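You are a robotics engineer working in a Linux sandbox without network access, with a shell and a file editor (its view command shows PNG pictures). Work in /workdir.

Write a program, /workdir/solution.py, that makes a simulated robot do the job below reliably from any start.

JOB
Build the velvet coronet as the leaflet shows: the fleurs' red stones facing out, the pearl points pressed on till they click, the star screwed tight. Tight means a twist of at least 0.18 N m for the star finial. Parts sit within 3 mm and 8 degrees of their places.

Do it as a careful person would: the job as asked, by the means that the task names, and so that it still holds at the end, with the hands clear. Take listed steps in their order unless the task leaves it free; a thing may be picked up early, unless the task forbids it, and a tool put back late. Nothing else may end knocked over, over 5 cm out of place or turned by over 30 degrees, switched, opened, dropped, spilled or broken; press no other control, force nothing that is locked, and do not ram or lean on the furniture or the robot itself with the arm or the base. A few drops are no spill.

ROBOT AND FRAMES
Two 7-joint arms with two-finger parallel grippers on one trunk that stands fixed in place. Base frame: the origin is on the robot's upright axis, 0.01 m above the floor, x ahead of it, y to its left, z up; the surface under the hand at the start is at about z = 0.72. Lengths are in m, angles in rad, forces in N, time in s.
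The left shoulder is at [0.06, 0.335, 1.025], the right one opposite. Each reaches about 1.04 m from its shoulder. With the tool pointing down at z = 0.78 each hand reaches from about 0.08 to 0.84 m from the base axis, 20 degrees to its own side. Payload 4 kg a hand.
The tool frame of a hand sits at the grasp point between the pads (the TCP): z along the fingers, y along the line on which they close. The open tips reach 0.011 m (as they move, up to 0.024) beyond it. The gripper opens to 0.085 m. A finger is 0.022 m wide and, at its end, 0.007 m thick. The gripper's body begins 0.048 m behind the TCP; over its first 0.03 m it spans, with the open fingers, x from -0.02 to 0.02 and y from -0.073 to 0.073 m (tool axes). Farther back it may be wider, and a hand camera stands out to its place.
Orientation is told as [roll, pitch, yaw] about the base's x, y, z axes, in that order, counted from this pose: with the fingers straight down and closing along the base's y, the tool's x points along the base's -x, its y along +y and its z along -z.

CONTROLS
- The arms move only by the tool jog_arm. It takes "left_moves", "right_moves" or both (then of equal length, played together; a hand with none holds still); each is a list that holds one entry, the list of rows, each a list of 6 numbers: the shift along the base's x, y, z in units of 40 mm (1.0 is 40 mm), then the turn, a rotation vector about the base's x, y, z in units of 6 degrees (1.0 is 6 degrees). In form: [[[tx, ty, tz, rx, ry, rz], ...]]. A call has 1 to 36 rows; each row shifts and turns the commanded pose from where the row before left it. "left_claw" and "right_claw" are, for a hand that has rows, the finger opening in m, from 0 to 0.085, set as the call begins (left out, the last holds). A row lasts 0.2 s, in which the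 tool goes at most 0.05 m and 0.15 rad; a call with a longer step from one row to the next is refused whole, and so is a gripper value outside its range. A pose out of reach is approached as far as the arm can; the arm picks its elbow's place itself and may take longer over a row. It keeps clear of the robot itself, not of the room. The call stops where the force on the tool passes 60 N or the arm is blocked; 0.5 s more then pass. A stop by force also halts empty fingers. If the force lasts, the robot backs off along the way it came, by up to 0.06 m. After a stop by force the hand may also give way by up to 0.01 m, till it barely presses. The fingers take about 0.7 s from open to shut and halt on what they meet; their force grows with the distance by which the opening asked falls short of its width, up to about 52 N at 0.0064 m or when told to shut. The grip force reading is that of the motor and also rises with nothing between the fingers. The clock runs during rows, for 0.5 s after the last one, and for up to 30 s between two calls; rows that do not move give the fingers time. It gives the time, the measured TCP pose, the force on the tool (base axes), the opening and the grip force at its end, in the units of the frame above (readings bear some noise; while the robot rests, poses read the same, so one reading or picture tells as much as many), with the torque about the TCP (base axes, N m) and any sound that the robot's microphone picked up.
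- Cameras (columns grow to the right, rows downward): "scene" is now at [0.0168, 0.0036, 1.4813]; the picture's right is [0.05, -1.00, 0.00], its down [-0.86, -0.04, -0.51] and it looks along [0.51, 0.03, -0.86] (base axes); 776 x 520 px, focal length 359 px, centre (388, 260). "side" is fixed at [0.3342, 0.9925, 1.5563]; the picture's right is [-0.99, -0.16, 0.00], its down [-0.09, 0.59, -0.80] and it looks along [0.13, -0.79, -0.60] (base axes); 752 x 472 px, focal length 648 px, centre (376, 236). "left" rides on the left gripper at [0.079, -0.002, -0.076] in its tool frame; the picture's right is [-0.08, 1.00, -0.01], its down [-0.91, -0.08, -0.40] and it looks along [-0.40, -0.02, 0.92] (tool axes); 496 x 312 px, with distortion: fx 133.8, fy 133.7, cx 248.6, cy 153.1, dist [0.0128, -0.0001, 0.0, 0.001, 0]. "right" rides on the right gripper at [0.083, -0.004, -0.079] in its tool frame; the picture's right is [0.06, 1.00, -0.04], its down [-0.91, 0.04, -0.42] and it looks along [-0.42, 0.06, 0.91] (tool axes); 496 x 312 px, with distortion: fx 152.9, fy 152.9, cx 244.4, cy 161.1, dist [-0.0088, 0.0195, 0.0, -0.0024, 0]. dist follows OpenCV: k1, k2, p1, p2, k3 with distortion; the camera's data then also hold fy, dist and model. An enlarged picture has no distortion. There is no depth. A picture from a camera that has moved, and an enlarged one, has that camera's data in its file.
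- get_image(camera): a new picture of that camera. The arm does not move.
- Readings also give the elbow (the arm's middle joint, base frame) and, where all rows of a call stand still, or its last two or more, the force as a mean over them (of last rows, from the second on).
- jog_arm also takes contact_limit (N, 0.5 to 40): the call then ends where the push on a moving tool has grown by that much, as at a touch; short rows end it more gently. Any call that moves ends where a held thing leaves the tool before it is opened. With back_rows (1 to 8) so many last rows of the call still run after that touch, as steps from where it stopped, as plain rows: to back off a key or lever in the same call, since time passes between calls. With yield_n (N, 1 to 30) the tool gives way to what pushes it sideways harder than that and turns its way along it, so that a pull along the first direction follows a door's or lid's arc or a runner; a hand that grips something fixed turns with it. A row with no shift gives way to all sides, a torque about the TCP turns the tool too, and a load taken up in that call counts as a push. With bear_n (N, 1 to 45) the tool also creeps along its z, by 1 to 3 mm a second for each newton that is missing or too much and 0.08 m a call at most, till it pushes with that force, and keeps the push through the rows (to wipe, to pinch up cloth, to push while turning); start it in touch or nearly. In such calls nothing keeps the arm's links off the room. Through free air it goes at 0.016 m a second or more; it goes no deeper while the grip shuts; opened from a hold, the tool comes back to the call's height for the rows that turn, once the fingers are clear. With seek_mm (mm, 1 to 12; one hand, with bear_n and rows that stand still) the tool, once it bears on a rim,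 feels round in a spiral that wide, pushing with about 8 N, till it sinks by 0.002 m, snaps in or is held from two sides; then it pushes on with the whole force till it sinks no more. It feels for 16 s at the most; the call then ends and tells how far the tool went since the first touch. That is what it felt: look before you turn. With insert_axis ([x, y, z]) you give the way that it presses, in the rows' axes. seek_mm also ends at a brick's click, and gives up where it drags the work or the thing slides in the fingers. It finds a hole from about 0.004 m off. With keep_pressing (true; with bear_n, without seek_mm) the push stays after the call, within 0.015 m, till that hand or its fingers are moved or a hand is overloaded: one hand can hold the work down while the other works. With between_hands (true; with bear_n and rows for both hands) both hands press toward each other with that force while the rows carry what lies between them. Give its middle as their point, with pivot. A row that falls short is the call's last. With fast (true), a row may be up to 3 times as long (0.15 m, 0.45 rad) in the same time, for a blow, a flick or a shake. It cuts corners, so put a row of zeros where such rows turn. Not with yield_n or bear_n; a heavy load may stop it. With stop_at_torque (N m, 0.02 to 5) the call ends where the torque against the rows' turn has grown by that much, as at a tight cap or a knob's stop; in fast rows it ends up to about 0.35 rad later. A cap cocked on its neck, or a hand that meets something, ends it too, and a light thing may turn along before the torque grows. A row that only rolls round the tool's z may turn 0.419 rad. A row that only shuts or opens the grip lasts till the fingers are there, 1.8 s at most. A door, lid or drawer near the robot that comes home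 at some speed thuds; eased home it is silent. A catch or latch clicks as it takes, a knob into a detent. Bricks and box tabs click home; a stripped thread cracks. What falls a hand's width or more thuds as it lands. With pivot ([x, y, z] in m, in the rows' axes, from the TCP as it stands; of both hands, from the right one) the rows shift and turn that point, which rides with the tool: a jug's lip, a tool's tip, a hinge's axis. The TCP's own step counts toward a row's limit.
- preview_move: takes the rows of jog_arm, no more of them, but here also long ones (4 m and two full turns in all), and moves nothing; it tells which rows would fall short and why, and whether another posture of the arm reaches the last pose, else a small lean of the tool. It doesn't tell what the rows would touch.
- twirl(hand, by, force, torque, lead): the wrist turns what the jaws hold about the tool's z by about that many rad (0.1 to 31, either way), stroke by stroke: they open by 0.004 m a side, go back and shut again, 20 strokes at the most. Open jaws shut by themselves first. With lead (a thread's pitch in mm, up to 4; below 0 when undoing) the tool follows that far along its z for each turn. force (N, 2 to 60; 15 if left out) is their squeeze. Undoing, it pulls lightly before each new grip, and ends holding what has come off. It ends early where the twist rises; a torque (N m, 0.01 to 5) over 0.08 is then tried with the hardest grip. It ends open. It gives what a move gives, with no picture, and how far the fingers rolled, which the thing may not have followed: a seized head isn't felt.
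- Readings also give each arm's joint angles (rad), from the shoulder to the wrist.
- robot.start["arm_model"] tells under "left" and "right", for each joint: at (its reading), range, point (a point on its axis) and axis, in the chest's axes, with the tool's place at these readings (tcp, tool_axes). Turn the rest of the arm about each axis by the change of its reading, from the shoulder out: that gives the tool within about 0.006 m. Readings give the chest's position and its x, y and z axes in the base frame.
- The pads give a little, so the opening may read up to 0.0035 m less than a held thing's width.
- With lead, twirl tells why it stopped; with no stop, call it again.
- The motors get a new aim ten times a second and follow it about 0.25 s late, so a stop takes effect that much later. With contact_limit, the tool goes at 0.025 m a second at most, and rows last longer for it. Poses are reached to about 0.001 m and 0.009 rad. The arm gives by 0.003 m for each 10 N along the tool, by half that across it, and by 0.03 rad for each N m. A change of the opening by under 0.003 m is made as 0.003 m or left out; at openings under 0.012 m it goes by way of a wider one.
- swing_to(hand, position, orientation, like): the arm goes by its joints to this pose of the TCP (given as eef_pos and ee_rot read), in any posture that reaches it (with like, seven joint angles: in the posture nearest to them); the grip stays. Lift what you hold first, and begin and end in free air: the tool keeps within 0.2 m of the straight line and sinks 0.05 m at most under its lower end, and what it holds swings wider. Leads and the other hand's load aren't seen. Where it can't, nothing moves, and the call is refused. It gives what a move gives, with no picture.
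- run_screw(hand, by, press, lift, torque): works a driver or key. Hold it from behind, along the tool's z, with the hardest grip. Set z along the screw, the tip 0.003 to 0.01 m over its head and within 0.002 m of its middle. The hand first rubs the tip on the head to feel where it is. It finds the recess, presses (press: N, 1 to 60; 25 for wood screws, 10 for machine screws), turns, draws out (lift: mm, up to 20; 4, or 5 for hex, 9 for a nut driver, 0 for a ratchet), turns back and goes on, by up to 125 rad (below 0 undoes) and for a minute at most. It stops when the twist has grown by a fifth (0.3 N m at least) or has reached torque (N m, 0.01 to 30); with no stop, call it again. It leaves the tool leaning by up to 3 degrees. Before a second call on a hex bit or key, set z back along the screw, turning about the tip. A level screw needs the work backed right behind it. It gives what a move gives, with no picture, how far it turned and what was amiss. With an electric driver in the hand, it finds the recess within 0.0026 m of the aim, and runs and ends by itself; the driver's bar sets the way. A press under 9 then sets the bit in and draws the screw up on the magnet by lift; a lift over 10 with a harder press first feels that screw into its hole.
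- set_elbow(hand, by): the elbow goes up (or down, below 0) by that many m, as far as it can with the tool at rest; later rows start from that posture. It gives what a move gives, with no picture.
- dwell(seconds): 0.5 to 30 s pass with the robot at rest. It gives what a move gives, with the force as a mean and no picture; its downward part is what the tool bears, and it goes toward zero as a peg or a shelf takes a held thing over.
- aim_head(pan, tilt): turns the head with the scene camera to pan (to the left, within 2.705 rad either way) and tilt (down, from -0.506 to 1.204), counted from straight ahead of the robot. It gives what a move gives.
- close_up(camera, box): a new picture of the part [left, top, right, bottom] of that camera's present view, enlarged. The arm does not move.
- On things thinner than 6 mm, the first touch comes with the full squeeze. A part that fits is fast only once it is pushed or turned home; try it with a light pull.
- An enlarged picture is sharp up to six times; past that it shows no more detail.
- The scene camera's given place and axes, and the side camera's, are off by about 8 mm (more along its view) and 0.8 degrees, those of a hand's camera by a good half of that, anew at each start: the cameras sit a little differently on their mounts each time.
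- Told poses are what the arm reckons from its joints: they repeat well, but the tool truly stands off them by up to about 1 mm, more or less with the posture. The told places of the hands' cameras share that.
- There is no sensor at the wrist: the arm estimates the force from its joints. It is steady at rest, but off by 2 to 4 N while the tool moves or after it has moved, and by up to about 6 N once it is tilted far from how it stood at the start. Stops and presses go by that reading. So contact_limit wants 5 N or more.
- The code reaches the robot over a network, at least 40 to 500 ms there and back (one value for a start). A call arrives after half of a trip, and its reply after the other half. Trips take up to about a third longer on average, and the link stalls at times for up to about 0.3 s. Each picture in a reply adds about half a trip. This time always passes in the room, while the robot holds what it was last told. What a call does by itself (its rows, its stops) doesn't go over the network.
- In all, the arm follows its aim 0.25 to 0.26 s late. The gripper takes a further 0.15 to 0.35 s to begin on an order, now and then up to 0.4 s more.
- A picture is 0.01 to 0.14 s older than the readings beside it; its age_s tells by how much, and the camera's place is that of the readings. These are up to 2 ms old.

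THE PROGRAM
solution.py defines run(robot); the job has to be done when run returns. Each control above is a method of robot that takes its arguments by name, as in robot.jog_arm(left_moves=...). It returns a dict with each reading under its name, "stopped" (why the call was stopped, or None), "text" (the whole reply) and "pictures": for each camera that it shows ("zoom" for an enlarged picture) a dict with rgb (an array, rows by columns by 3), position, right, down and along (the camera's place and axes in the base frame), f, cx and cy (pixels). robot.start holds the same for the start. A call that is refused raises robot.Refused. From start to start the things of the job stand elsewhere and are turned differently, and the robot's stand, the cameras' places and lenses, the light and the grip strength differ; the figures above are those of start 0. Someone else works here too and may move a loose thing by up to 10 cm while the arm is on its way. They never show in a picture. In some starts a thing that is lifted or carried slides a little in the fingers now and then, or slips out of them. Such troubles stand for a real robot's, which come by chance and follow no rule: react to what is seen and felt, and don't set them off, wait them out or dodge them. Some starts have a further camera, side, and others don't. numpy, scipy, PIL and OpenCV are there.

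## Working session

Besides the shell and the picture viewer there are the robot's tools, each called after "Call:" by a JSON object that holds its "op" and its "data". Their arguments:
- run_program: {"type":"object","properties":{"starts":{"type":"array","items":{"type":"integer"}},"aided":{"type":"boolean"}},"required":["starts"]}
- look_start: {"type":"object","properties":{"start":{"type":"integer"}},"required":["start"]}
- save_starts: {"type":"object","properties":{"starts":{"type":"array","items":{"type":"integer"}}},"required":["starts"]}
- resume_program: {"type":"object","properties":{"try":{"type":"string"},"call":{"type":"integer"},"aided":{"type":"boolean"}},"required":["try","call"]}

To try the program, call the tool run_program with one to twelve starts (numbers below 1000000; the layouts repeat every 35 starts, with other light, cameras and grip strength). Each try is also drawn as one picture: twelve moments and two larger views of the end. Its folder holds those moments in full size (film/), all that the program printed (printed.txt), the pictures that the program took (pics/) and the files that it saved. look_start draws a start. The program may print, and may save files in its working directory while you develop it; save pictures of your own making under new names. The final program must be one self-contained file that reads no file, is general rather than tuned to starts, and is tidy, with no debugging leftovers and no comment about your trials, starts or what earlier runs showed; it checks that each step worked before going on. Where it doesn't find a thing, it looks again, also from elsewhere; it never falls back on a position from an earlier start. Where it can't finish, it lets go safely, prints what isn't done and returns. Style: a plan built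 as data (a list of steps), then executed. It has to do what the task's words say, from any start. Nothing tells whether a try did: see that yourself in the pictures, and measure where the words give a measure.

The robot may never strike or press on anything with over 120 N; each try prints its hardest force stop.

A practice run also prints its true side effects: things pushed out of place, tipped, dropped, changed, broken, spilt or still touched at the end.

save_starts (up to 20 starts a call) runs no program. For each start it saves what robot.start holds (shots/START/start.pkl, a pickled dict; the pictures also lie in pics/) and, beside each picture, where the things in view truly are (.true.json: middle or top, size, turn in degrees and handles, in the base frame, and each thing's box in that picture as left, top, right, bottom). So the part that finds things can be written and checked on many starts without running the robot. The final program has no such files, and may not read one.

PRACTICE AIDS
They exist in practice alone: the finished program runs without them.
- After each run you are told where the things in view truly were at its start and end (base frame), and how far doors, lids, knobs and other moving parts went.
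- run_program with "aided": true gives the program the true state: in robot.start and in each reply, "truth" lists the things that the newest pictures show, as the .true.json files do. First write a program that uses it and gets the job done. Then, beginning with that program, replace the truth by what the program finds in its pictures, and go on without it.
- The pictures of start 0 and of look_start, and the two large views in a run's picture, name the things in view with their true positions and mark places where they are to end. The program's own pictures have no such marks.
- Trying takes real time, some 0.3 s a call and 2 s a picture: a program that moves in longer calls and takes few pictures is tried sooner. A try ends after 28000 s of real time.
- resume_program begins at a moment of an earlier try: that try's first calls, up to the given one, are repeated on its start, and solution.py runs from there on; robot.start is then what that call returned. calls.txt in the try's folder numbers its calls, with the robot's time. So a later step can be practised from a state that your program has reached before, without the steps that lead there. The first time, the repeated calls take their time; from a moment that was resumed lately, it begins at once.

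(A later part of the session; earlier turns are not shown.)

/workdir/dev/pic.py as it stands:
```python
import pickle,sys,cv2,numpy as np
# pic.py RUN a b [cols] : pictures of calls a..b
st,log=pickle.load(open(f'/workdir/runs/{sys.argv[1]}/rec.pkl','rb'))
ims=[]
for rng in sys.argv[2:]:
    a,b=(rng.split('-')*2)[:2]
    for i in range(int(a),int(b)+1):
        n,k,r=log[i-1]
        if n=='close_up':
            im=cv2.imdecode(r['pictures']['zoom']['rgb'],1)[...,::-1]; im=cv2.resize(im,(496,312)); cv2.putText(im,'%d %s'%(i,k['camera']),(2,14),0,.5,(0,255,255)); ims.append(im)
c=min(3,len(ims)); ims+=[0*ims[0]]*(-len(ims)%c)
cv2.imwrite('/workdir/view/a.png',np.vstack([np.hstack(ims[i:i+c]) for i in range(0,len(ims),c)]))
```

Call:
{"op": "run_program", "data": {"starts": [124,136,137,138,139,140,141,142,143,144,145,146]}}

```text
start 124: the program ran to its end; ended at 1346 s after 725 calls; force stops 0; side effects: none; picture: runs/048_start124/film.png
truly, at the start (base frame, m): coronet band middle [0.458, -0.071, 0.822], turned -89.0 degrees; velvet dome middle [0.382, 0.143, 0.784], turned -89.0 degrees; silver arch middle [0.493, 0.145, 0.789], turned -89.0 degrees; gold arch middle [0.59, 0.201, 0.787], turned 177.0 degrees; gold fleur middle [0.365, -0.191, 0.777], turned 76.0 degrees; gold fleur middle [0.426, -0.219, 0.778], turned 91.0 degrees; gold fleur middle [0.494, -0.217, 0.778], turned 91.0 degrees; gold fleur middle [0.563, -0.216, 0.778], turned 91.0 degrees; gold collar middle [0.342, -0.395, 0.749], turned -36.0 degrees; blue orb middle [0.425, -0.387, 0.76], turned -151.0 degrees; pearl point middle [0.484, -0.407, 0.745], turned -89.0 degrees; pearl point middle [0.528, -0.41, 0.745], turned 150.0 degrees; pearl point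 middle [0.495, -0.276, 0.764], turned -89.0 degrees; pearl point middle [0.564, -0.275, 0.764], turned -89.0 degrees; star finial middle [0.588, -0.407, 0.744], turned 53.0 degrees; coronet leaflet middle [0.742, -0.182, 0.871], turned -93.0 degrees
truly, at the end (base frame, m): coronet band middle [0.457, -0.07, 0.822], turned -90.0 degrees; velvet dome middle [0.457, -0.071, 0.803], turned 121.0 degrees; silver arch middle [0.457, -0.071, 0.808], turned 90.0 degrees; gold arch middle [0.457, -0.07, 0.811], turned 179.0 degrees; gold fleur middle [0.456, -0.143, 0.803], turned -90.0 degrees; gold fleur middle [0.53, -0.071, 0.803], turned 0.0 degrees; gold fleur middle [0.457, 0.003, 0.803], turned 90.0 degrees; gold fleur middle [0.383, -0.069, 0.803], turned 178.0 degrees; gold collar middle [0.457, -0.07, 0.857], turned -80.0 degrees; blue orb middle [0.456, -0.07, 0.875], turned 30.0 degrees; pearl point middle [0.406, -0.019, 0.806], turned -120.0 degrees; pearl point middle [0.406, -0.121, 0.806], turned 167.0 degrees; pearl point middle [0.507, -0.122, 0.806], turned -35.0 degrees; pearl point middle [0.508, -0.02, 0.806], turned 4.0 degrees; star finial middle [0.457, -0.07, 0.907], turned 127.0 degrees
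truly, parts that move: teal mailer left inner wall turns from 90 (shut) to 0 (open) degrees: -0 at the start, -0 to -0 on the way, -0 at the end
The coronet is built.
real 2737 wait 1758 cpu 281 calls 725 pics 177

start 136: the program ran to its end; ended at 1604 s after 879 calls; force stops 0; side effects: none; picture: runs/048_start136/film.png
truly, at the start (base frame, m): coronet band middle [0.554, 0.033, 0.806], turned -59.0 degrees; velvet dome middle [0.337, 0.28, 0.768], turned -134.0 degrees; silver arch middle [0.477, 0.23, 0.774], turned -59.0 degrees; gold arch middle [0.528, 0.261, 0.777], turned -59.0 degrees; gold fleur middle [0.551, -0.16, 0.763], turned 109.0 degrees; gold fleur middle [0.6, -0.105, 0.764], turned 121.0 degrees; gold fleur middle [0.656, -0.07, 0.764], turned 121.0 degrees; gold fleur middle [0.713, -0.035, 0.764], turned 121.0 degrees; gold collar middle [0.617, -0.31, 0.73], turned 130.0 degrees; blue orb middle [0.686, -0.28, 0.739], turned -122.0 degrees; pearl point middle [0.727, -0.236, 0.732], turned 33.0 degrees; pearl point middle [0.594, -0.272, 0.74], turned 87.0 degrees; pearl point middle [0.787, -0.222, 0.732], turned -92.0 degrees; pearl point middle [0.743, -0.084, 0.75], turned -59.0 degrees; star finial middle [0.85, -0.146, 0.731], turned -144.0 degrees; coronet leaflet middle [0.77, 0.208, 0.858], turned -64.0 degrees
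truly, at the end (base frame, m): coronet band middle [0.557, 0.03, 0.806], turned -58.0 degrees; velvet dome middle [0.557, 0.029, 0.788], turned -149.0 degrees; silver arch middle [0.556, 0.03, 0.793], turned -58.0 degrees; gold arch middle [0.556, 0.03, 0.796], turned 32.0 degrees; gold fleur middle [0.52, 0.09, 0.788], turned 122.0 degrees; gold fleur middle [0.617, 0.067, 0.788], turned 32.0 degrees; gold fleur middle [0.594, -0.031, 0.788], turned -59.0 degrees; gold fleur middle [0.497, -0.007, 0.788], turned -148.0 degrees; gold collar middle [0.557, 0.03, 0.84], turned -95.0 degrees; blue orb middle [0.557, 0.03, 0.857], turned -111.0 degrees; pearl point middle [0.541, -0.037, 0.791], turned -133.0 degrees; pearl point middle [0.573, 0.097, 0.791], turned -59.0 degrees; pearl point middle [0.49, 0.046, 0.791], turned -13.0 degrees; pearl point middle [0.624, 0.014, 0.791], turned -11.0 degrees; star finial middle [0.557, 0.03, 0.889], turned -56.0 degrees
The coronet is built.
real 3061 wait 2074 cpu 305 calls 879 pics 181

start 137: the program ran to its end; ended at 1333 s after 745 calls; force stops 0; side effects: none; picture: runs/048_start137/film.png
truly, at the start (base frame, m): coronet band middle [0.482, 0.052, 0.822], turned -74.0 degrees; velvet dome middle [0.35, 0.245, 0.783], turned -74.0 degrees; silver arch middle [0.46, 0.276, 0.788], turned -74.0 degrees; gold arch middle [0.553, 0.381, 0.786], turned -3.0 degrees; gold fleur middle [0.42, -0.123, 0.776], turned 106.0 degrees; gold fleur middle [0.489, -0.104, 0.776], turned 106.0 degrees; gold fleur middle [0.557, -0.084, 0.776], turned 106.0 degrees; gold fleur middle [0.626, -0.065, 0.776], turned 106.0 degrees; gold collar middle [0.471, -0.272, 0.749], turned -70.0 degrees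; blue orb middle [0.426, -0.25, 0.758], turned -62.0 degrees; pearl point middle [0.594, -0.247, 0.751], turned -59.0 degrees; pearl point middle [0.456, -0.167, 0.751], turned 90.0 degrees; pearl point middle [0.405, -0.162, 0.751], turned 15.0 degrees; pearl point middle [0.642, -0.124, 0.762], turned -74.0 degrees; star finial middle [0.689, -0.23, 0.748], turned -30.0 degrees; coronet board middle [0.482, 0.052, 0.748], turned -74.0 degrees
truly, at the end (base frame, m): coronet band middle [0.482, 0.052, 0.822], turned -75.0 degrees; velvet dome middle [0.482, 0.052, 0.802], turned -79.0 degrees; silver arch middle [0.482, 0.052, 0.808], turned 105.0 degrees; gold arch middle [0.482, 0.052, 0.81], turned 15.0 degrees; gold fleur middle [0.501, -0.021, 0.802], turned -75.0 degrees; gold fleur middle [0.463, 0.125, 0.802], turned 104.0 degrees; gold fleur middle [0.409, 0.033, 0.802], turned -166.0 degrees; gold fleur middle [0.554, 0.071, 0.802], turned 15.0 degrees; gold collar middle [0.482, 0.051, 0.858], turned -155.0 degrees; blue orb middle [0.482, 0.052, 0.876], turned -52.0 degrees; pearl point middle [0.418, 0.089, 0.805], turned 29.0 degrees; pearl point middle [0.519, 0.116, 0.805], turned 14.0 degrees; pearl point middle [0.444, -0.012, 0.805], turned -59.0 degrees; pearl point middle [0.546, 0.014, 0.805], turned -92.0 degrees; star finial middle [0.482, 0.052, 0.91], turned 4.0 degrees
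The coronet is built.
real 2778 wait 1703 cpu 299 calls 745 pics 164

start 138: the program ran to its end; ended at 1343 s after 766 calls; force stops 0; side effects: none; picture: runs/048_start138/film.png
truly, at the start (base frame, m): coronet band middle [0.445, -0.124, 0.818], turned -102.0 degrees; velvet dome middle [0.418, 0.103, 0.78], turned -102.0 degrees; silver arch middle [0.527, 0.081, 0.785], turned -102.0 degrees; gold arch middle [0.588, 0.068, 0.788], turned -102.0 degrees; gold fleur middle [0.305, -0.266, 0.773], turned 53.0 degrees; gold fleur middle [0.382, -0.261, 0.774], turned 78.0 degrees; gold fleur middle [0.45, -0.275, 0.774], turned 78.0 degrees; gold fleur middle [0.518, -0.289, 0.774], turned 78.0 degrees; gold collar middle [0.267, -0.295, 0.747], turned 81.0 degrees; blue orb middle [0.323, -0.443, 0.747], turned 65.0 degrees; pearl point middle [0.252, -0.377, 0.749], turned 64.0 degrees; pearl point middle [0.37, -0.319, 0.759], turned -102.0 degrees; pearl point middle [0.419, -0.431, 0.749], turned 177.0 degrees; pearl point middle [0.489, -0.478, 0.74], turned -175.0 degrees; star finial middle [0.471, -0.406, 0.762], turned -102.0 degrees; coronet board middle [0.445, -0.124, 0.746], turned -102.0 degrees
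truly, at the end (base frame, m): coronet band middle [0.446, -0.123, 0.818], turned -101.0 degrees; velvet dome middle [0.446, -0.123, 0.799], turned 160.0 degrees; silver arch middle [0.445, -0.123, 0.804], turned 79.0 degrees; gold arch middle [0.446, -0.122, 0.807], turned -11.0 degrees; gold fleur middle [0.373, -0.108, 0.799], turned 169.0 degrees; gold fleur middle [0.432, -0.195, 0.799], turned -98.0 degrees; gold fleur middle [0.518, -0.136, 0.799], turned -11.0 degrees; gold fleur middle [0.459, -0.05, 0.799], turned 79.0 degrees; gold collar middle [0.446, -0.122, 0.853], turned -153.0 degrees; blue orb middle [0.446, -0.122, 0.871], turned 98.0 degrees; pearl point middle [0.405, -0.063, 0.802], turned 4.0 degrees; pearl point middle [0.487, -0.182, 0.802], turned -117.0 degrees; pearl point middle [0.506, -0.082, 0.802], turned 179.0 degrees; pearl point middle [0.386, -0.163, 0.802], turned 37.0 degrees; star finial middle [0.446, -0.123, 0.904], turned -101.0 degrees
The coronet is built.
real 2743 wait 1738 cpu 308 calls 766 pics 181

start 139: the program ran to its end; ended at 1371 s after 742 calls; force stops 0; side effects: none; picture: runs/048_start139/film.png
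truly, at the start (base frame, m): coronet band middle [0.46, -0.091, 0.813], turned -94.0 degrees; velvet dome middle [0.407, 0.215, 0.776], turned 118.0 degrees; silver arch middle [0.512, 0.122, 0.78], turned -94.0 degrees; gold arch middle [0.574, 0.118, 0.783], turned -94.0 degrees; gold fleur middle [0.327, -0.212, 0.768], turned 84.0 degrees; gold fleur middle [0.416, -0.235, 0.769], turned 86.0 degrees; gold fleur middle [0.485, -0.239, 0.769], turned 86.0 degrees; gold fleur middle [0.554, -0.244, 0.769], turned 86.0 degrees; gold collar middle [0.362, -0.355, 0.743], turned -94.0 degrees; blue orb middle [0.395, -0.427, 0.743], turned 66.0 degrees; pearl point middle [0.32, -0.385, 0.745], turned 159.0 degrees; pearl point middle [0.344, -0.421, 0.736], turned 92.0 degrees; pearl point middle [0.31, -0.316, 0.745], turned 146.0 degrees; pearl point middle [0.613, -0.453, 0.736], turned -66.0 degrees; star finial middle [0.498, -0.462, 0.735], turned -10.0 degrees; coronet board middle [0.46, -0.091, 0.742], turned -94.0 degrees
truly, at the end (base frame, m): coronet band middle [0.461, -0.091, 0.813], turned -93.0 degrees; velvet dome middle [0.46, -0.091, 0.795], turned -139.0 degrees; silver arch middle [0.461, -0.091, 0.8], turned -93.0 degrees; gold arch middle [0.461, -0.091, 0.802], turned 176.0 degrees; gold fleur middle [0.456, -0.164, 0.794], turned -93.0 degrees; gold fleur middle [0.534, -0.094, 0.794], turned -3.0 degrees; gold fleur middle [0.465, -0.018, 0.794], turned 87.0 degrees; gold fleur middle [0.387, -0.087, 0.794], turned 177.0 degrees; gold collar middle [0.461, -0.091, 0.848], turned 58.0 degrees; blue orb middle [0.461, -0.091, 0.866], turned -109.0 degrees; pearl point middle [0.514, -0.043, 0.797], turned -79.0 degrees; pearl point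 middle [0.413, -0.037, 0.797], turned -124.0 degrees; pearl point middle [0.508, -0.144, 0.797], turned 57.0 degrees; pearl point middle [0.407, -0.139, 0.797], turned 172.0 degrees; star finial middle [0.461, -0.091, 0.899], turned -2.0 degrees
truly, parts that move: teal mailer left front ear turns from 90 (shut) to 0 (open) degrees: -0 at the start, -0 to -0 on the way, -0 at the end; teal mailer left inner wall turns from 90 (shut) to 0 (open) degrees: -0 at the start, -0 to -0 on the way, -0 at the end
The coronet is built.
real 2667 wait 1568 cpu 324 calls 742 pics 177

start 140: the program ran to its end; ended at 1299 s after 728 calls; force stops 0; side effects: none; picture: runs/048_start140/film.png
truly, at the start (base frame, m): coronet band middle [0.476, 0.056, 0.803], turned -101.0 degrees; velvet dome middle [0.447, 0.278, 0.765], turned -101.0 degrees; silver arch middle [0.554, 0.257, 0.77], turned -101.0 degrees; gold arch middle [0.614, 0.245, 0.773], turned -101.0 degrees; gold fleur middle [0.348, -0.066, 0.759], turned 82.0 degrees; gold fleur middle [0.415, -0.08, 0.759], turned 79.0 degrees; gold fleur middle [0.481, -0.093, 0.759], turned 79.0 degrees; gold fleur middle [0.548, -0.106, 0.759], turned 79.0 degrees; gold collar middle [0.295, -0.234, 0.73], turned 133.0 degrees; blue orb middle [0.425, -0.205, 0.742], turned -101.0 degrees; pearl point middle [0.347, -0.111, 0.735], turned 94.0 degrees; pearl point middle [0.403, -0.137, 0.745], turned -101.0 degrees; pearl point middle [0.421, -0.256, 0.732], turned -103.0 degrees; pearl point middle [0.537, -0.163, 0.745], turned -101.0 degrees; star finial middle [0.475, -0.328, 0.726], turned -119.0 degrees; coronet board middle [0.476, 0.056, 0.732], turned -101.0 degrees
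truly, at the end (base frame, m): coronet band middle [0.478, 0.059, 0.803], turned -101.0 degrees; velvet dome middle [0.478, 0.059, 0.784], turned 98.0 degrees; silver arch middle [0.478, 0.059, 0.789], turned 79.0 degrees; gold arch middle [0.478, 0.059, 0.792], turned -11.0 degrees; gold fleur middle [0.464, -0.012, 0.784], turned -101.0 degrees; gold fleur middle [0.491, 0.129, 0.784], turned 79.0 degrees; gold fleur middle [0.549, 0.045, 0.784], turned -11.0 degrees; gold fleur middle [0.407, 0.072, 0.784], turned 169.0 degrees; gold collar middle [0.478, 0.059, 0.837], turned -108.0 degrees; blue orb middle [0.478, 0.059, 0.855], turned -165.0 degrees; pearl point middle [0.419, 0.019, 0.787], turned 95.0 degrees; pearl point middle [0.536, 0.098, 0.787], turned 112.0 degrees; pearl point middle [0.438, 0.117, 0.787], turned -135.0 degrees; pearl point middle [0.517, 0.0, 0.787], turned -101.0 degrees; star finial middle [0.478, 0.058, 0.887], turned -92.0 degrees
truly, parts that move: teal mailer left inner wall turns from 90 (shut) to 0 (open) degrees: -0 at the start, -0 to -0 on the way, -0 at the end; teal mailer left front ear turns from 90 (shut) to 0 (open) degrees: -0 at the start, -0 to -0 on the way, -0 at the end; teal mailer left outer wall turns from 90 (shut) to 0 (open) degrees: -0 at the start, -0 to -0 on the way, -0 at the end
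The coronet is built.
real 2673 wait 1673 cpu 307 calls 728 pics 170

start 141: the program ran to its end; ended at 1659 s after 769 calls; force stops 0; side effects: none; picture: runs/048_start141/film.png
truly, at the start (base frame, m): coronet band middle [0.554, 0.046, 0.814], turned -80.0 degrees; velvet dome middle [0.448, 0.243, 0.777], turned -80.0 degrees; silver arch middle [0.555, 0.262, 0.782], turned -80.0 degrees; gold arch middle [0.615, 0.272, 0.785], turned -80.0 degrees; gold fleur middle [0.472, -0.094, 0.77], turned 92.0 degrees; gold fleur middle [0.545, -0.103, 0.771], turned 100.0 degrees; gold fleur middle [0.612, -0.091, 0.771], turned 100.0 degrees; gold fleur middle [0.679, -0.08, 0.771], turned 100.0 degrees; gold collar middle [0.492, -0.201, 0.745], turned -161.0 degrees; blue orb middle [0.662, -0.279, 0.745], turned 12.0 degrees; pearl point middle [0.48, -0.304, 0.739], turned 14.0 degrees; pearl point middle [0.445, -0.194, 0.744], turned -164.0 degrees; pearl point middle [0.622, -0.149, 0.757], turned -80.0 degrees; pearl point middle [0.607, -0.291, 0.739], turned -169.0 degrees; star finial middle [0.724, -0.245, 0.743], turned -167.0 degrees; coronet board middle [0.554, 0.046, 0.744], turned -80.0 degrees
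truly, at the end (base frame, m): coronet band middle [0.557, 0.045, 0.814], turned -80.0 degrees; velvet dome middle [0.557, 0.045, 0.796], turned 179.0 degrees; silver arch middle [0.557, 0.045, 0.801], turned 99.0 degrees; gold arch middle [0.557, 0.045, 0.804], turned 10.0 degrees; gold fleur middle [0.569, -0.026, 0.796], turned -81.0 degrees; gold fleur middle [0.486, 0.034, 0.796], turned -170.0 degrees; gold fleur middle [0.545, 0.116, 0.796], turned 100.0 degrees; gold fleur middle [0.628, 0.058, 0.796], turned 10.0 degrees; gold collar middle [0.556, 0.046, 0.849], turned 117.0 degrees; blue orb middle [0.556, 0.046, 0.867], turned 97.0 degrees; pearl point middle [0.516, -0.012, 0.799], turned -140.0 degrees; pearl point middle [0.499, 0.086, 0.799], turned -129.0 degrees; pearl point middle [0.614, 0.004, 0.799], turned -137.0 degrees; pearl point middle [0.598, 0.103, 0.799], turned 100.0 degrees; star finial middle [0.557, 0.045, 0.899], turned -67.0 degrees
The coronet is built.
real 3162 wait 2143 cpu 281 calls 769 pics 166

start 142: the program ran to its end; ended at 1302 s after 704 calls; force stops 0; side effects: none; picture: runs/048_start142/film.png
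truly, at the start (base frame, m): coronet band middle [0.487, 0.019, 0.823], turned -94.0 degrees; velvet dome middle [0.451, 0.331, 0.784], turned 126.0 degrees; silver arch middle [0.542, 0.236, 0.789], turned -94.0 degrees; gold arch middle [0.605, 0.232, 0.792], turned -94.0 degrees; gold fleur middle [0.372, -0.105, 0.777], turned 76.0 degrees; gold fleur middle [0.442, -0.129, 0.778], turned 86.0 degrees; gold fleur middle [0.512, -0.133, 0.778], turned 86.0 degrees; gold fleur middle [0.582, -0.138, 0.778], turned 86.0 degrees; gold collar middle [0.356, -0.248, 0.751], turned -55.0 degrees; blue orb middle [0.538, -0.29, 0.76], turned 44.0 degrees; pearl point middle [0.491, -0.279, 0.753], turned 75.0 degrees; pearl point middle [0.478, -0.316, 0.748], turned -94.0 degrees; pearl point middle [0.508, -0.194, 0.764], turned -94.0 degrees; pearl point middle [0.598, -0.297, 0.753], turned -134.0 degrees; star finial middle [0.621, -0.319, 0.744], turned -85.0 degrees; coronet board middle [0.487, 0.019, 0.75], turned -94.0 degrees
truly, at the end (base frame, m): coronet band middle [0.489, 0.02, 0.823], turned -94.0 degrees; velvet dome middle [0.489, 0.021, 0.804], turned 146.0 degrees; silver arch middle [0.489, 0.02, 0.809], turned 85.0 degrees; gold arch middle [0.489, 0.02, 0.812], turned -5.0 degrees; gold fleur middle [0.483, -0.054, 0.804], turned -94.0 degrees; gold fleur middle [0.494, 0.095, 0.804], turned 86.0 degrees; gold fleur middle [0.563, 0.015, 0.804], turned -4.0 degrees; gold fleur middle [0.415, 0.026, 0.804], turned 176.0 degrees; gold collar middle [0.489, 0.02, 0.859], turned 76.0 degrees; blue orb middle [0.489, 0.02, 0.877], turned 140.0 degrees; pearl point middle [0.441, 0.076, 0.807], turned -34.0 degrees; pearl point middle [0.545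, 0.068, 0.807], turned 158.0 degrees; pearl point middle [0.537, -0.036, 0.807], turned -89.0 degrees; pearl point middle [0.433, -0.028, 0.807], turned 163.0 degrees; star finial middle [0.489, 0.02, 0.91], turned -68.0 degrees
truly, parts that move: teal mailer left inner wall turns from 90 (shut) to 0 (open) degrees: -0 at the start, -0 to -0 on the way, -0 at the end
The coronet is built.
real 2552 wait 1492 cpu 329 calls 704 pics 166

start 143: the program ran to its end; ended at 1926 s after 998 calls; force stops 0; side effects: none; picture: runs/048_start143/film.png
truly, at the start (base frame, m): coronet band middle [0.45, 0.024, 0.815], turned -94.0 degrees; velvet dome middle [0.396, 0.24, 0.778], turned -94.0 degrees; silver arch middle [0.504, 0.232, 0.783], turned -94.0 degrees; gold arch middle [0.565, 0.227, 0.786], turned -94.0 degrees; gold fleur middle [0.348, -0.093, 0.771], turned 86.0 degrees; gold fleur middle [0.405, -0.117, 0.772], turned 86.0 degrees; gold fleur middle [0.473, -0.122, 0.772], turned 86.0 degrees; gold fleur middle [0.54, -0.128, 0.772], turned 86.0 degrees; gold collar middle [0.319, -0.233, 0.746], turned 33.0 degrees; blue orb middle [0.347, -0.318, 0.746], turned -141.0 degrees; pearl point middle [0.313, -0.142, 0.748], turned 25.0 degrees; pearl point middle [0.419, -0.28, 0.748], turned 176.0 degrees; pearl point middle [0.417, -0.323, 0.74], turned -24.0 degrees; pearl point middle [0.47, -0.332, 0.74], turned -137.0 degrees; star finial middle [0.54, -0.331, 0.739], turned 14.0 degrees; coronet board middle [0.45, 0.024, 0.745], turned -94.0 degrees
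truly, at the end (base frame, m): coronet band middle [0.451, 0.022, 0.815], turned -93.0 degrees; velvet dome middle [0.451, 0.022, 0.797], turned -145.0 degrees; silver arch middle [0.451, 0.022, 0.802], turned 87.0 degrees; gold arch middle [0.452, 0.022, 0.805], turned 177.0 degrees; gold fleur middle [0.523, 0.019, 0.797], turned -1.0 degrees; gold fleur middle [0.455, 0.093, 0.797], turned 86.0 degrees; gold fleur middle [0.38, 0.026, 0.797], turned 177.0 degrees; gold fleur middle [0.447, -0.05, 0.797], turned -93.0 degrees; gold collar middle [0.452, 0.022, 0.849], turned 156.0 degrees; blue orb middle [0.452, 0.022, 0.867], turned 133.0 degrees; pearl point middle [0.399, -0.025, 0.8], turned 110.0 degrees; pearl point middle [0.404, 0.074, 0.8], turned -153.0 degrees; pearl point middle [0.498, -0.03, 0.8], turned 12.0 degrees; pearl point middle [0.503, 0.069, 0.8], turned -33.0 degrees; star finial middle [0.451, 0.022, 0.899], turned 87.0 degrees
The coronet is built.
real 3522 wait 2183 cpu 522 calls 998 pics 235

start 144: the program ran to its end; ended at 1449 s after 708 calls; force stops 0; side effects: none; picture: runs/048_start144/film.png
truly, at the start (base frame, m): coronet band middle [0.577, 0.05, 0.808], turned -76.0 degrees; velvet dome middle [0.452, 0.247, 0.769], turned -76.0 degrees; silver arch middle [0.562, 0.274, 0.774], turned -76.0 degrees; gold arch middle [0.624, 0.289, 0.777], turned -76.0 degrees; gold fleur middle [0.522, -0.135, 0.762], turned 112.0 degrees; gold fleur middle [0.579, -0.104, 0.763], turned 104.0 degrees; gold fleur middle [0.648, -0.087, 0.763], turned 104.0 degrees; gold fleur middle [0.716, -0.07, 0.763], turned 104.0 degrees; gold collar middle [0.563, -0.239, 0.736], turned -76.0 degrees; blue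 orb middle [0.602, -0.267, 0.745], turned -110.0 degrees; pearl point middle [0.53, -0.187, 0.748], turned -25.0 degrees; pearl point middle [0.538, -0.276, 0.738], turned 159.0 degrees; pearl point middle [0.507, -0.222, 0.738], turned -179.0 degrees; pearl point middle [0.745, -0.23, 0.738], turned -120.0 degrees; star finial middle [0.754, -0.275, 0.728], turned -62.0 degrees; coronet board middle [0.577, 0.05, 0.734], turned -76.0 degrees
truly, at the end (base frame, m): coronet band middle [0.578, 0.05, 0.808], turned -77.0 degrees; velvet dome middle [0.578, 0.05, 0.789], turned -25.0 degrees; silver arch middle [0.578, 0.05, 0.794], turned 104.0 degrees; gold arch middle [0.578, 0.051, 0.797], turned -167.0 degrees; gold fleur middle [0.595, -0.023, 0.788], turned -77.0 degrees; gold fleur middle [0.651, 0.068, 0.788], turned 14.0 degrees; gold fleur middle [0.56, 0.124, 0.788], turned 103.0 degrees; gold fleur middle [0.505, 0.033, 0.788], turned -167.0 degrees; gold collar middle [0.578, 0.05, 0.844], turned 166.0 degrees; blue orb middle [0.578, 0.05, 0.862], turned -160.0 degrees; pearl point middle [0.64, 0.012, 0.792], turned -130.0 degrees; pearl point middle [0.515, 0.089, 0.792], turned 58.0 degrees; pearl point middle [0.616, 0.113, 0.792], turned -79.0 degrees; pearl point middle [0.539, -0.012, 0.792], turned 20.0 degrees; star finial middle [0.578, 0.05, 0.895], turned 138.0 degrees
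The coronet is built.
real 2842 wait 1787 cpu 309 calls 708 pics 182

start 145: the program ran to its end; ended at 5223 s after 2678 calls; force stops 0; side effects: none; picture: runs/048_start145/film.png
truly, at the start (base frame, m): coronet band middle [0.535, 0.011, 0.813], turned -95.0 degrees; velvet dome middle [0.479, 0.239, 0.774], turned -95.0 degrees; silver arch middle [0.592, 0.23, 0.779], turned -95.0 degrees; gold arch middle [0.603, 0.319, 0.782], turned 174.0 degrees; gold fleur middle [0.416, -0.132, 0.768], turned 85.0 degrees; gold fleur middle [0.488, -0.138, 0.768], turned 85.0 degrees; gold fleur middle [0.559, -0.143, 0.768], turned 85.0 degrees; gold fleur middle [0.63, -0.149, 0.768], turned 85.0 degrees; gold collar middle [0.477, -0.301, 0.74], turned -94.0 degrees; blue orb middle [0.391, -0.265, 0.749], turned 62.0 degrees; pearl point middle [0.434, -0.292, 0.742], turned 20.0 degrees; pearl point middle [0.393, -0.18, 0.742], turned 39.0 degrees; pearl point middle [0.543, -0.345, 0.733], turned 64.0 degrees; pearl point middle [0.647, -0.303, 0.742], turned 147.0 degrees; star finial middle [0.602, -0.302, 0.742], turned 129.0 degrees; coronet board middle [0.535, 0.011, 0.739], turned -95.0 degrees
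truly, at the end (base frame, m): coronet band middle [0.537, 0.01, 0.813], turned -97.0 degrees; velvet dome middle [0.537, 0.01, 0.794], turned -64.0 degrees; silver arch middle [0.537, 0.011, 0.799], turned 83.0 degrees; gold arch middle [0.536, 0.01, 0.802], turned 172.0 degrees; gold fleur middle [0.527, -0.065, 0.793], turned -97.0 degrees; gold fleur middle [0.604, 0.002, 0.808], turned -7.0 degrees; gold fleur middle [0.546, 0.086, 0.793], turned 83.0 degrees; gold fleur middle [0.461, 0.019, 0.793], turned 173.0 degrees; gold collar middle [0.537, 0.011, 0.849], turned -87.0 degrees; blue orb middle [0.537, 0.011, 0.868], turned -149.0 degrees; pearl point middle [0.491, 0.069, 0.797], turned 98.0 degrees; pearl point middle [0.596, 0.056, 0.797], turned -53.0 degrees; pearl point middle [0.479, -0.036, 0.797], turned 96.0 degrees; pearl point middle [0.583, -0.048, 0.797], turned -110.0 degrees; star finial middle [0.537, 0.01, 0.901], turned -41.0 degrees
Stopped: the fleur is no longer where it was.
Not done: the fleur at 90 degrees.
real 7413 wait 4513 cpu 2166 calls 2678 pics 1193

start 146: the program ran to its end; ended at 1607 s after 878 calls; force stops 0; side effects: none; picture: runs/048_start146/film.png
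truly, at the start (base frame, m): coronet band middle [0.674, 0.041, 0.807], turned -79.0 degrees; velvet dome middle [0.561, 0.245, 0.768], turned -79.0 degrees; silver arch middle [0.672, 0.266, 0.773], turned -79.0 degrees; gold arch middle [0.735, 0.278, 0.776], turned -79.0 degrees; gold fleur middle [0.602, -0.114, 0.761], turned 103.0 degrees; gold fleur middle [0.667, -0.114, 0.762], turned 101.0 degrees; gold fleur middle [0.737, -0.101, 0.762], turned 101.0 degrees; gold fleur middle [0.807, -0.088, 0.762], turned 101.0 degrees; gold collar middle [0.686, -0.295, 0.731], turned 8.0 degrees; blue orb middle [0.726, -0.232, 0.744], turned -79.0 degrees; pearl point middle [0.589, -0.221, 0.737], turned -134.0 degrees; pearl point middle [0.634, -0.253, 0.737], turned -87.0 degrees; pearl point middle [0.608, -0.287, 0.737], turned 134.0 degrees; pearl point middle [0.832, -0.287, 0.728], turned -151.0 degrees; star finial middle [0.882, -0.264, 0.732], turned 12.0 degrees; coronet board middle [0.674, 0.041, 0.733], turned -79.0 degrees
truly, at the end (base frame, m): coronet band middle [0.676, 0.039, 0.807], turned -79.0 degrees; velvet dome middle [0.677, 0.039, 0.788], turned -94.0 degrees; silver arch middle [0.677, 0.039, 0.793], turned -80.0 degrees; gold arch middle [0.676, 0.039, 0.796], turned 11.0 degrees; gold fleur middle [0.69, -0.035, 0.787], turned -78.0 degrees; gold fleur middle [0.75, 0.053, 0.787], turned 10.0 degrees; gold fleur middle [0.602, 0.025, 0.787], turned -169.0 degrees; gold fleur middle [0.663, 0.113, 0.787], turned 101.0 degrees; gold collar middle [0.676, 0.039, 0.843], turned -134.0 degrees; blue orb middle [0.676, 0.039, 0.862], turned 28.0 degrees; pearl point middle [0.615, 0.081, 0.791], turned -123.0 degrees; pearl point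 middle [0.718, 0.1, 0.791], turned -169.0 degrees; pearl point middle [0.737, -0.003, 0.791], turned 159.0 degrees; pearl point middle [0.635, -0.022, 0.791], turned 128.0 degrees; star finial middle [0.676, 0.039, 0.897], turned -55.0 degrees
The coronet is built.
real 3062 wait 1937 cpu 346 calls 878 pics 199
```

```bash
cd /workdir; grep "TROUBLE\|inplace False\|thread False" runs/048_*/trace.txt | grep -v start145 | sed 's/runs\/048_start//; s/\/trace.txt://' | cut -c1-130; grep -n "STEP\|TROUBLE\|inplace\|thread\|!" runs/048_start145/trace.txt | cut -d: -f2- | cut -c1-130 | head -110
```

```text
124[412] TROUBLE the part has slipped
124[509] TROUBLE the part has slipped
136[560] TROUBLE the fingers have not got hold of the part
136[566] TROUBLE the collar is not where it seemed to be
136[763] TROUBLE the fingers have not got hold of the part
138[68] TROUBLE the part has slipped
138[428] TROUBLE the part has slipped
139[720]  inplace False 0.44 (-2.8 -0.3 -1.9 -0.7 -16.7 3.7) t0
140[374] TROUBLE the dome has not gone in
141[767]  inplace False 0.24 (-1.6 0.9 -0.8 3.2 7.4 -7.0) t0
142[702]  inplace False 0.36 (1.0 -0.2 0.4 -1.5 1.1 10.4) t0
143[277] TROUBLE the fingers have not got hold of the part
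143[322] TROUBLE the fingers have not got hold of the part
143[334] TROUBLE the fingers have not got hold of the part
143[362] TROUBLE the fingers have not got hold of the part
143[374] TROUBLE the fingers have not got hold of the part
143[402] TROUBLE the fingers have not got hold of the part
143[414] TROUBLE the fingers have not got hold of the part
143[442] TROUBLE the fingers have not got hold of the part
143[456] TROUBLE the fingers have not got hold of the part
143[484] TROUBLE the fingers have not got hold of the part
143[498] TROUBLE the fingers have not got hold of the part
144[451] TROUBLE the orb is not where it seemed to be
144[686]  inplace False 0.50 (-2.0 1.2 -2.1 -9.3 -10.1 0.6) t0
146[153] TROUBLE the fleur at 180 degrees has not gone in
146[366] TROUBLE the part has slipped
146[407] TROUBLE the part has slipped
146[551] TROUBLE the part has slipped
[53] STEP the fleur at 0 degrees clock 83.90
[75]   ! jog_arm touch 
[80]  inplace True 0.42 (-0.2 -0.7 0.2 0.5 0.2 1.9) t0
[80] STEP the fleur at 90 degrees clock 176.70
[104]   ! jog_arm touch 
[109]  inplace True 0.40 (-0.5 -0.5 0.8 0.0 -0.1 2.0) t0
[109] STEP the fleur at 180 degrees clock 222.00
[133]   ! jog_arm touch 
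[138]  inplace True 0.42 (0.4 0.1 0.8 -0.1 0.1 -0.0) t0
[138] STEP the fleur at 270 degrees clock 271.80
[162]   ! jog_arm touch 
[167]  inplace True 0.43 (1.4 1.9 1.6 0.0 -0.6 -0.8) t0
[167] STEP the pearl point at 45 degrees clock 319.10
[204]   ! jog_arm touch 
[206]   ! jog_arm  snap
[211]  inplace True 0.68 (0.8 -0.2 -0.1 -0.3 -0.2 4.1) t0
[211] STEP the pearl point at 135 degrees clock 420.70
[247]   ! jog_arm touch 
[250]   ! jog_arm  snap
[255]  inplace True 0.55 (-0.3 -0.2 0.0 -1.1 0.0 2.8) t0
[255] STEP the pearl point at 225 degrees clock 525.00
[291]   ! jog_arm touch 
[293]   ! jog_arm  snap
[298]  inplace True 0.57 (0.5 0.0 -0.1 -0.1 -0.0 4.2) t0
[298] STEP the pearl point at 315 degrees clock 625.80
[353]   ! jog_arm touch 
[356]   ! jog_arm  snap
[361]  inplace True 0.63 (0.3 -0.4 -0.5 -0.6 0.1 2.1) t0
[361] STEP the dome clock 755.20
[386]   ! jog_arm touch 
[391]  inplace True 0.35 (-0.0 1.1 0.1 0.2 0.3 2.7) t0
[391] STEP the silver arch clock 815.00
[415]   ! jog_arm touch 
[420]  inplace True 0.42 (0.6 -0.2 0.3 -0.0 0.3 -0.1) t0
[420] STEP the gold arch clock 875.10
[444]   ! jog_arm touch 
[449]  inplace True 0.49 (0.5 -0.4 0.5 0.2 -0.1 -0.0) t0
[449] STEP the collar clock 927.80
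[473]   ! jog_arm touch 
[478]  inplace True 0.45 (-0.4 -0.3 0.2 -0.4 1.5 0.0) t0
[478] STEP the orb clock 975.70
[502]   ! jog_arm touch 
[507]  inplace True 0.49 (0.2 0.0 0.4 0.1 0.5 2.1) t0
[507] STEP the star clock 1033.50
[545]   ! jog_arm touch 
[548]  thread True lag (-0.9 1.6 -6.2 -0.2 0.4 -0.2) F (3.4 -1.5 10.7) band t0
[690]   ! jog_arm the torque grew by the amount asked 
[711]  inplace True 0.54 (2.0 -1.3 -1.3 3.3 3.0 -1.8) t0
[719]  inplace True 0.39 (0.2 0.6 -0.1 0.2 -1.3 0.5) t0
[719]  inplace False 0.60 (2.3 0.7 2.3 -0.8 -9.9 1.8) t0
[721]  inplace False 0.05 (-1.4 -0.2 -0.4 0.2 1.7 -2.1) t0
[733]  inplace False 0.05 (-2.4 -1.4 0.4 -2.3 4.6 0.5) t0
[733] TROUBLE the fleur at 90 degrees is not in its place
[733]  inplace True 0.42 (-0.1 0.1 0.2 0.1 -0.9 -1.1) t0
[733]  inplace True 0.36 (-0.1 -0.1 0.0 0.6 -0.0 0.1) t0
[733] STEP the fleur at 90 degrees clock 1482.10
[747] TROUBLE the fleur is not where it seemed to be
[765] TROUBLE the fleur is not where it seemed to be
[773] TROUBLE the fleur is not where it seemed to be
[791] TROUBLE the fleur is not where it seemed to be
[797] TROUBLE the fleur is not where it seemed to be
[815] TROUBLE the fleur is not where it seemed to be
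[835] TROUBLE the fleur is not where it seemed to be
[853] TROUBLE the fleur is not where it seemed to be
[859] TROUBLE the fleur is not where it seemed to be
[879] TROUBLE the fleur is not where it seemed to be
[897] TROUBLE the fleur is not where it seemed to be
[903] TROUBLE the fleur is not where it seemed to be
[923] TROUBLE the fleur is not where it seemed to be
[929] TROUBLE the fleur is not where it seemed to be
[947] TROUBLE the fleur is not where it seemed to be
[953] TROUBLE the fleur is not where it seemed to be
[953] TROUBLE no fleur is to be seen
[953] STEP the fleur at 90 degrees clock 1808.20
[967] TROUBLE the fleur is not where it seemed to be
[985] TROUBLE the fleur is not where it seemed to be
[1005] TROUBLE the fleur is not where it seemed to be
[1023] TROUBLE the fleur is not where it seemed to be
[1029] TROUBLE the fleur is not where it seemed to be
[1061] TROUBLE the fleur is not where it seemed to be
[1081] TROUBLE the fleur is not where it seemed to be
[1099] TROUBLE the fleur is not where it seemed to be
[1119] TROUBLE the fleur is not where it seemed to be
[1137] TROUBLE the fleur is not where it seemed to be
[1143] TROUBLE the fleur is not where it seemed to be
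[1143] TROUBLE no fleur is to be seen
[1143] STEP the fleur at 90 degrees clock 2125.70
[1157] TROUBLE the fleur is not where it seemed to be
[1179] TROUBLE the fleur is not where it seemed to be
[1209] TROUBLE the fleur is not where it seemed to be
[1215] TROUBLE the fleur is not where it seemed to be
[1237] TROUBLE the fleur is not where it seemed to be
[1257] TROUBLE the fleur is not where it seemed to be
[1277] TROUBLE the fleur is not where it seemed to be
[1295] TROUBLE the fleur is not where it seemed to be
[1315] TROUBLE the fleur is not where it seemed to be
[1321] TROUBLE the fleur is not where it seemed to be
[1339] TROUBLE the fleur is not where it seemed to be
[1339] TROUBLE no fleur is to be seen
[1339] STEP the fleur at 90 degrees clock 2459.60
[1381] TROUBLE the fleur is not where it seemed to be
[1401] TROUBLE the fleur is not where it seemed to be
[1407] TROUBLE the fleur is not where it seemed to be
[1439] TROUBLE the fleur is not where it seemed to be
[1445] TROUBLE the fleur is not where it seemed to be
[1477] TROUBLE the fleur is not where it seemed to be
[1497] TROUBLE the fleur is not where it seemed to be
[1515] TROUBLE the fleur is not where it seemed to be
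[1515] TROUBLE no fleur is to be seen
[1515] STEP the fleur at 90 degrees clock 2771.20
```

```bash
cd /workdir; sed -n '/STEP the star/,/^\[765\]/p' runs/048_start145/trace.txt | grep -v close_in | cut -c1-150; python3 dev/pic.py 048_start145 537-542 710-711 720-721 728-733
```

```text
[507] STEP the star clock 1033.50
[515]  inspect star (307.0 91.0 7.1) 0.48 t101
[518]  confirm (0.1 0.2 -0.2 0.5 -1.7 0.4) 0.56 low 0.36 t99
[520]  gripped 20.90 (-0.5 0.4 -0.1 -0.2 -0.0 0.1)
[521]  hand_over (-200.0 -70.0 90.0)
[528]  confirm (0.3 0.4 0.5 -0.4 1.0 -0.8) 0.54 low 73.38 t55
[530]  gripped 5.90 (-1.4 0.4 -0.3 0.3 0.1 0.1)
[543]  aim (0.9 -0.4 0.4 -1.1 0.0 1.0) band (-0.1 0.2 -0.1) t0 part t1
[543]  insert left fit tilt1 w6 open20 cost 0.0
[545]   ! jog_arm touch 
[548]  twist 20.00 did 19.65 z 146.31 yaw 160.03 T 0.08 F (3.4 -1.5 10.7) w 5.90 j7 1.51
[548]  thread True lag (-0.9 1.6 -6.2 -0.2 0.4 -0.2) F (3.4 -1.5 10.7) band t0
[548]  inserted (0.9 -1.5 0.1 -0.2 -0.2 -20.0) F (3.4 -1.5 10.7)
[556]  gripped 5.90 (-0.5 -0.5 0.9 -0.3 0.0 -0.2)
[560]  twist 180.00 did 179.92 z 145.06 yaw 160.06 T -0.08 F (3.1 -3.8 20.7) w 5.90 j7 1.52
[566]  gripped 5.90 (-1.3 -1.1 0.6 0.0 0.1 -0.1)
[570]  twist 180.00 did 180.21 z 144.94 yaw 159.79 T 0.10 F (-2.5 -0.4 18.8) w 5.90 j7 1.53
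[576]  gripped 5.90 (-0.9 -0.9 0.1 -0.1 0.2 0.0)
[580]  twist 180.00 did 180.21 z 144.83 yaw 159.59 T -0.02 F (-0.4 -2.9 18.8) w 5.90 j7 1.53
[586]  gripped 5.90 (-1.1 -0.5 -0.3 -0.1 -0.1 -0.0)
[590]  twist 180.00 did 180.26 z 144.14 yaw 159.27 T -0.03 F (-3.6 -0.2 20.4) w 5.90 j7 1.54
[596]  gripped 5.90 (-0.9 -1.1 -1.0 -0.0 0.3 -0.4)
[600]  twist 180.00 did 180.09 z 144.03 yaw 159.58 T -0.04 F (-5.1 -0.4 19.8) w 5.90 j7 1.52
[606]  gripped 5.90 (-0.6 0.3 0.1 -0.2 0.1 -0.4)
[610]  twist 180.00 did 179.92 z 143.53 yaw 160.06 T 0.08 F (-3.7 0.8 19.3) w 5.90 j7 1.51
[616]  gripped 5.90 (-0.7 -1.3 -0.3 0.2 0.1 -0.5)
[620]  twist 180.00 did 179.80 z 143.42 yaw 160.48 T -0.03 F (-0.6 -1.9 18.1) w 5.90 j7 1.51
[626]  gripped 5.90 (-0.1 0.4 0.0 0.0 0.1 -0.2)
[630]  twist 180.00 did 179.75 z 142.92 yaw 161.14 T -0.01 F (-4.1 0.3 19.1) w 5.90 j7 1.48
[636]  gripped 5.90 (-0.0 0.2 -0.2 -0.0 0.3 -0.4)
[640]  twist 180.00 did 179.58 z 142.33 yaw 161.45 T 0.04 F (-1.7 -1.9 19.0) w 5.90 j7 1.48
[646]  gripped 5.90 (-1.2 1.6 0.1 -0.2 -0.1 -0.0)
[650]  twist 180.00 did 180.03 z 141.74 yaw 161.81 T 0.15 F (0.9 1.2 21.1) w 5.90 j7 1.46
[656]  gripped 5.90 (-1.0 2.2 -0.3 0.0 0.2 -0.5)
[660]  twist 180.00 did 179.52 z 141.74 yaw 162.58 T -0.02 F (-4.9 8.5 20.0) w 5.90 j7 1.45
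[666]  gripped 5.90 (-0.0 1.6 -0.5 -0.2 -0.2 -0.2)
[670]  twist 180.00 did 179.69 z 141.23 yaw 163.18 T -0.08 F (1.0 3.7 17.8) w 5.90 j7 1.43
[676]  gripped 5.90 (0.6 1.6 -0.3 0.1 -0.0 -0.4)
[680]  twist 180.00 did 179.86 z 140.93 yaw 163.60 T 0.06 F (-0.4 2.9 19.2) w 5.90 j7 1.43
[686]  gripped 5.90 (0.7 1.3 -0.9 0.2 0.1 0.1)
[690]   ! jog_arm the torque grew by the amount asked 
[690]  twist 180.00 did 51.68 z 140.53 yaw 112.32 T -0.11 F (0.0 -0.8 2.8) w 5.90 j7 -0.56
[696]  gripped 5.90 (0.2 -0.0 0.2 0.2 0.1 0.1)
[702]  twist 12.00 did 11.57 z 140.22 yaw 100.75 T 0.08 F (-0.3 1.6 30.0) w 5.90 j7 -0.39
[703]  twist 12.00 did 11.93 z 140.22 yaw 88.82 T 0.30 F (0.0 0.7 29.6) w 5.90 j7 -0.21
[704]  twist 12.00 did 11.80 z 140.22 yaw 77.02 T 0.35 F (-1.9 0.5 30.5) w 5.90 j7 -0.02
[705]  twist 12.00 did 11.63 z 140.22 yaw 65.39 T 0.44 F (-0.1 1.0 30.6) w 5.90 j7 0.15
[706]  twist 12.00 did 11.97 z 140.12 yaw 53.41 T 0.62 F (0.0 1.1 30.4) w 6.40 j7 0.33
[711]  inplace True 0.54 (2.0 -1.3 -1.3 3.3 3.0 -1.8) t0
[719]  inplace True 0.39 (0.2 0.6 -0.1 0.2 -1.3 0.5) t0
[719]  inplace False 0.60 (2.3 0.7 2.3 -0.8 -9.9 1.8) t0
[721]  inplace False 0.05 (-1.4 -0.2 -0.4 0.2 1.7 -2.1) t0
[733]  inplace False 0.05 (-2.4 -1.4 0.4 -2.3 4.6 0.5) t0
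[733]  inspect fleur  0.00 LOST
[733] TROUBLE the fleur at 90 degrees is not in its place
[733]  inplace True 0.42 (-0.1 0.1 0.2 0.1 -0.9 -1.1) t0
[733]  inplace True 0.36 (-0.1 -0.1 0.0 0.6 -0.0 0.1) t0
[733] STEP the fleur at 90 degrees clock 1482.10
[741] survey fl:-153,74
[747]  inspect fleur  0.00 LOST
[747] TROUBLE the fleur is not where it seemed to be
[759] survey fl:-27,67
[765]  inspect fleur  0.00 LOST
```

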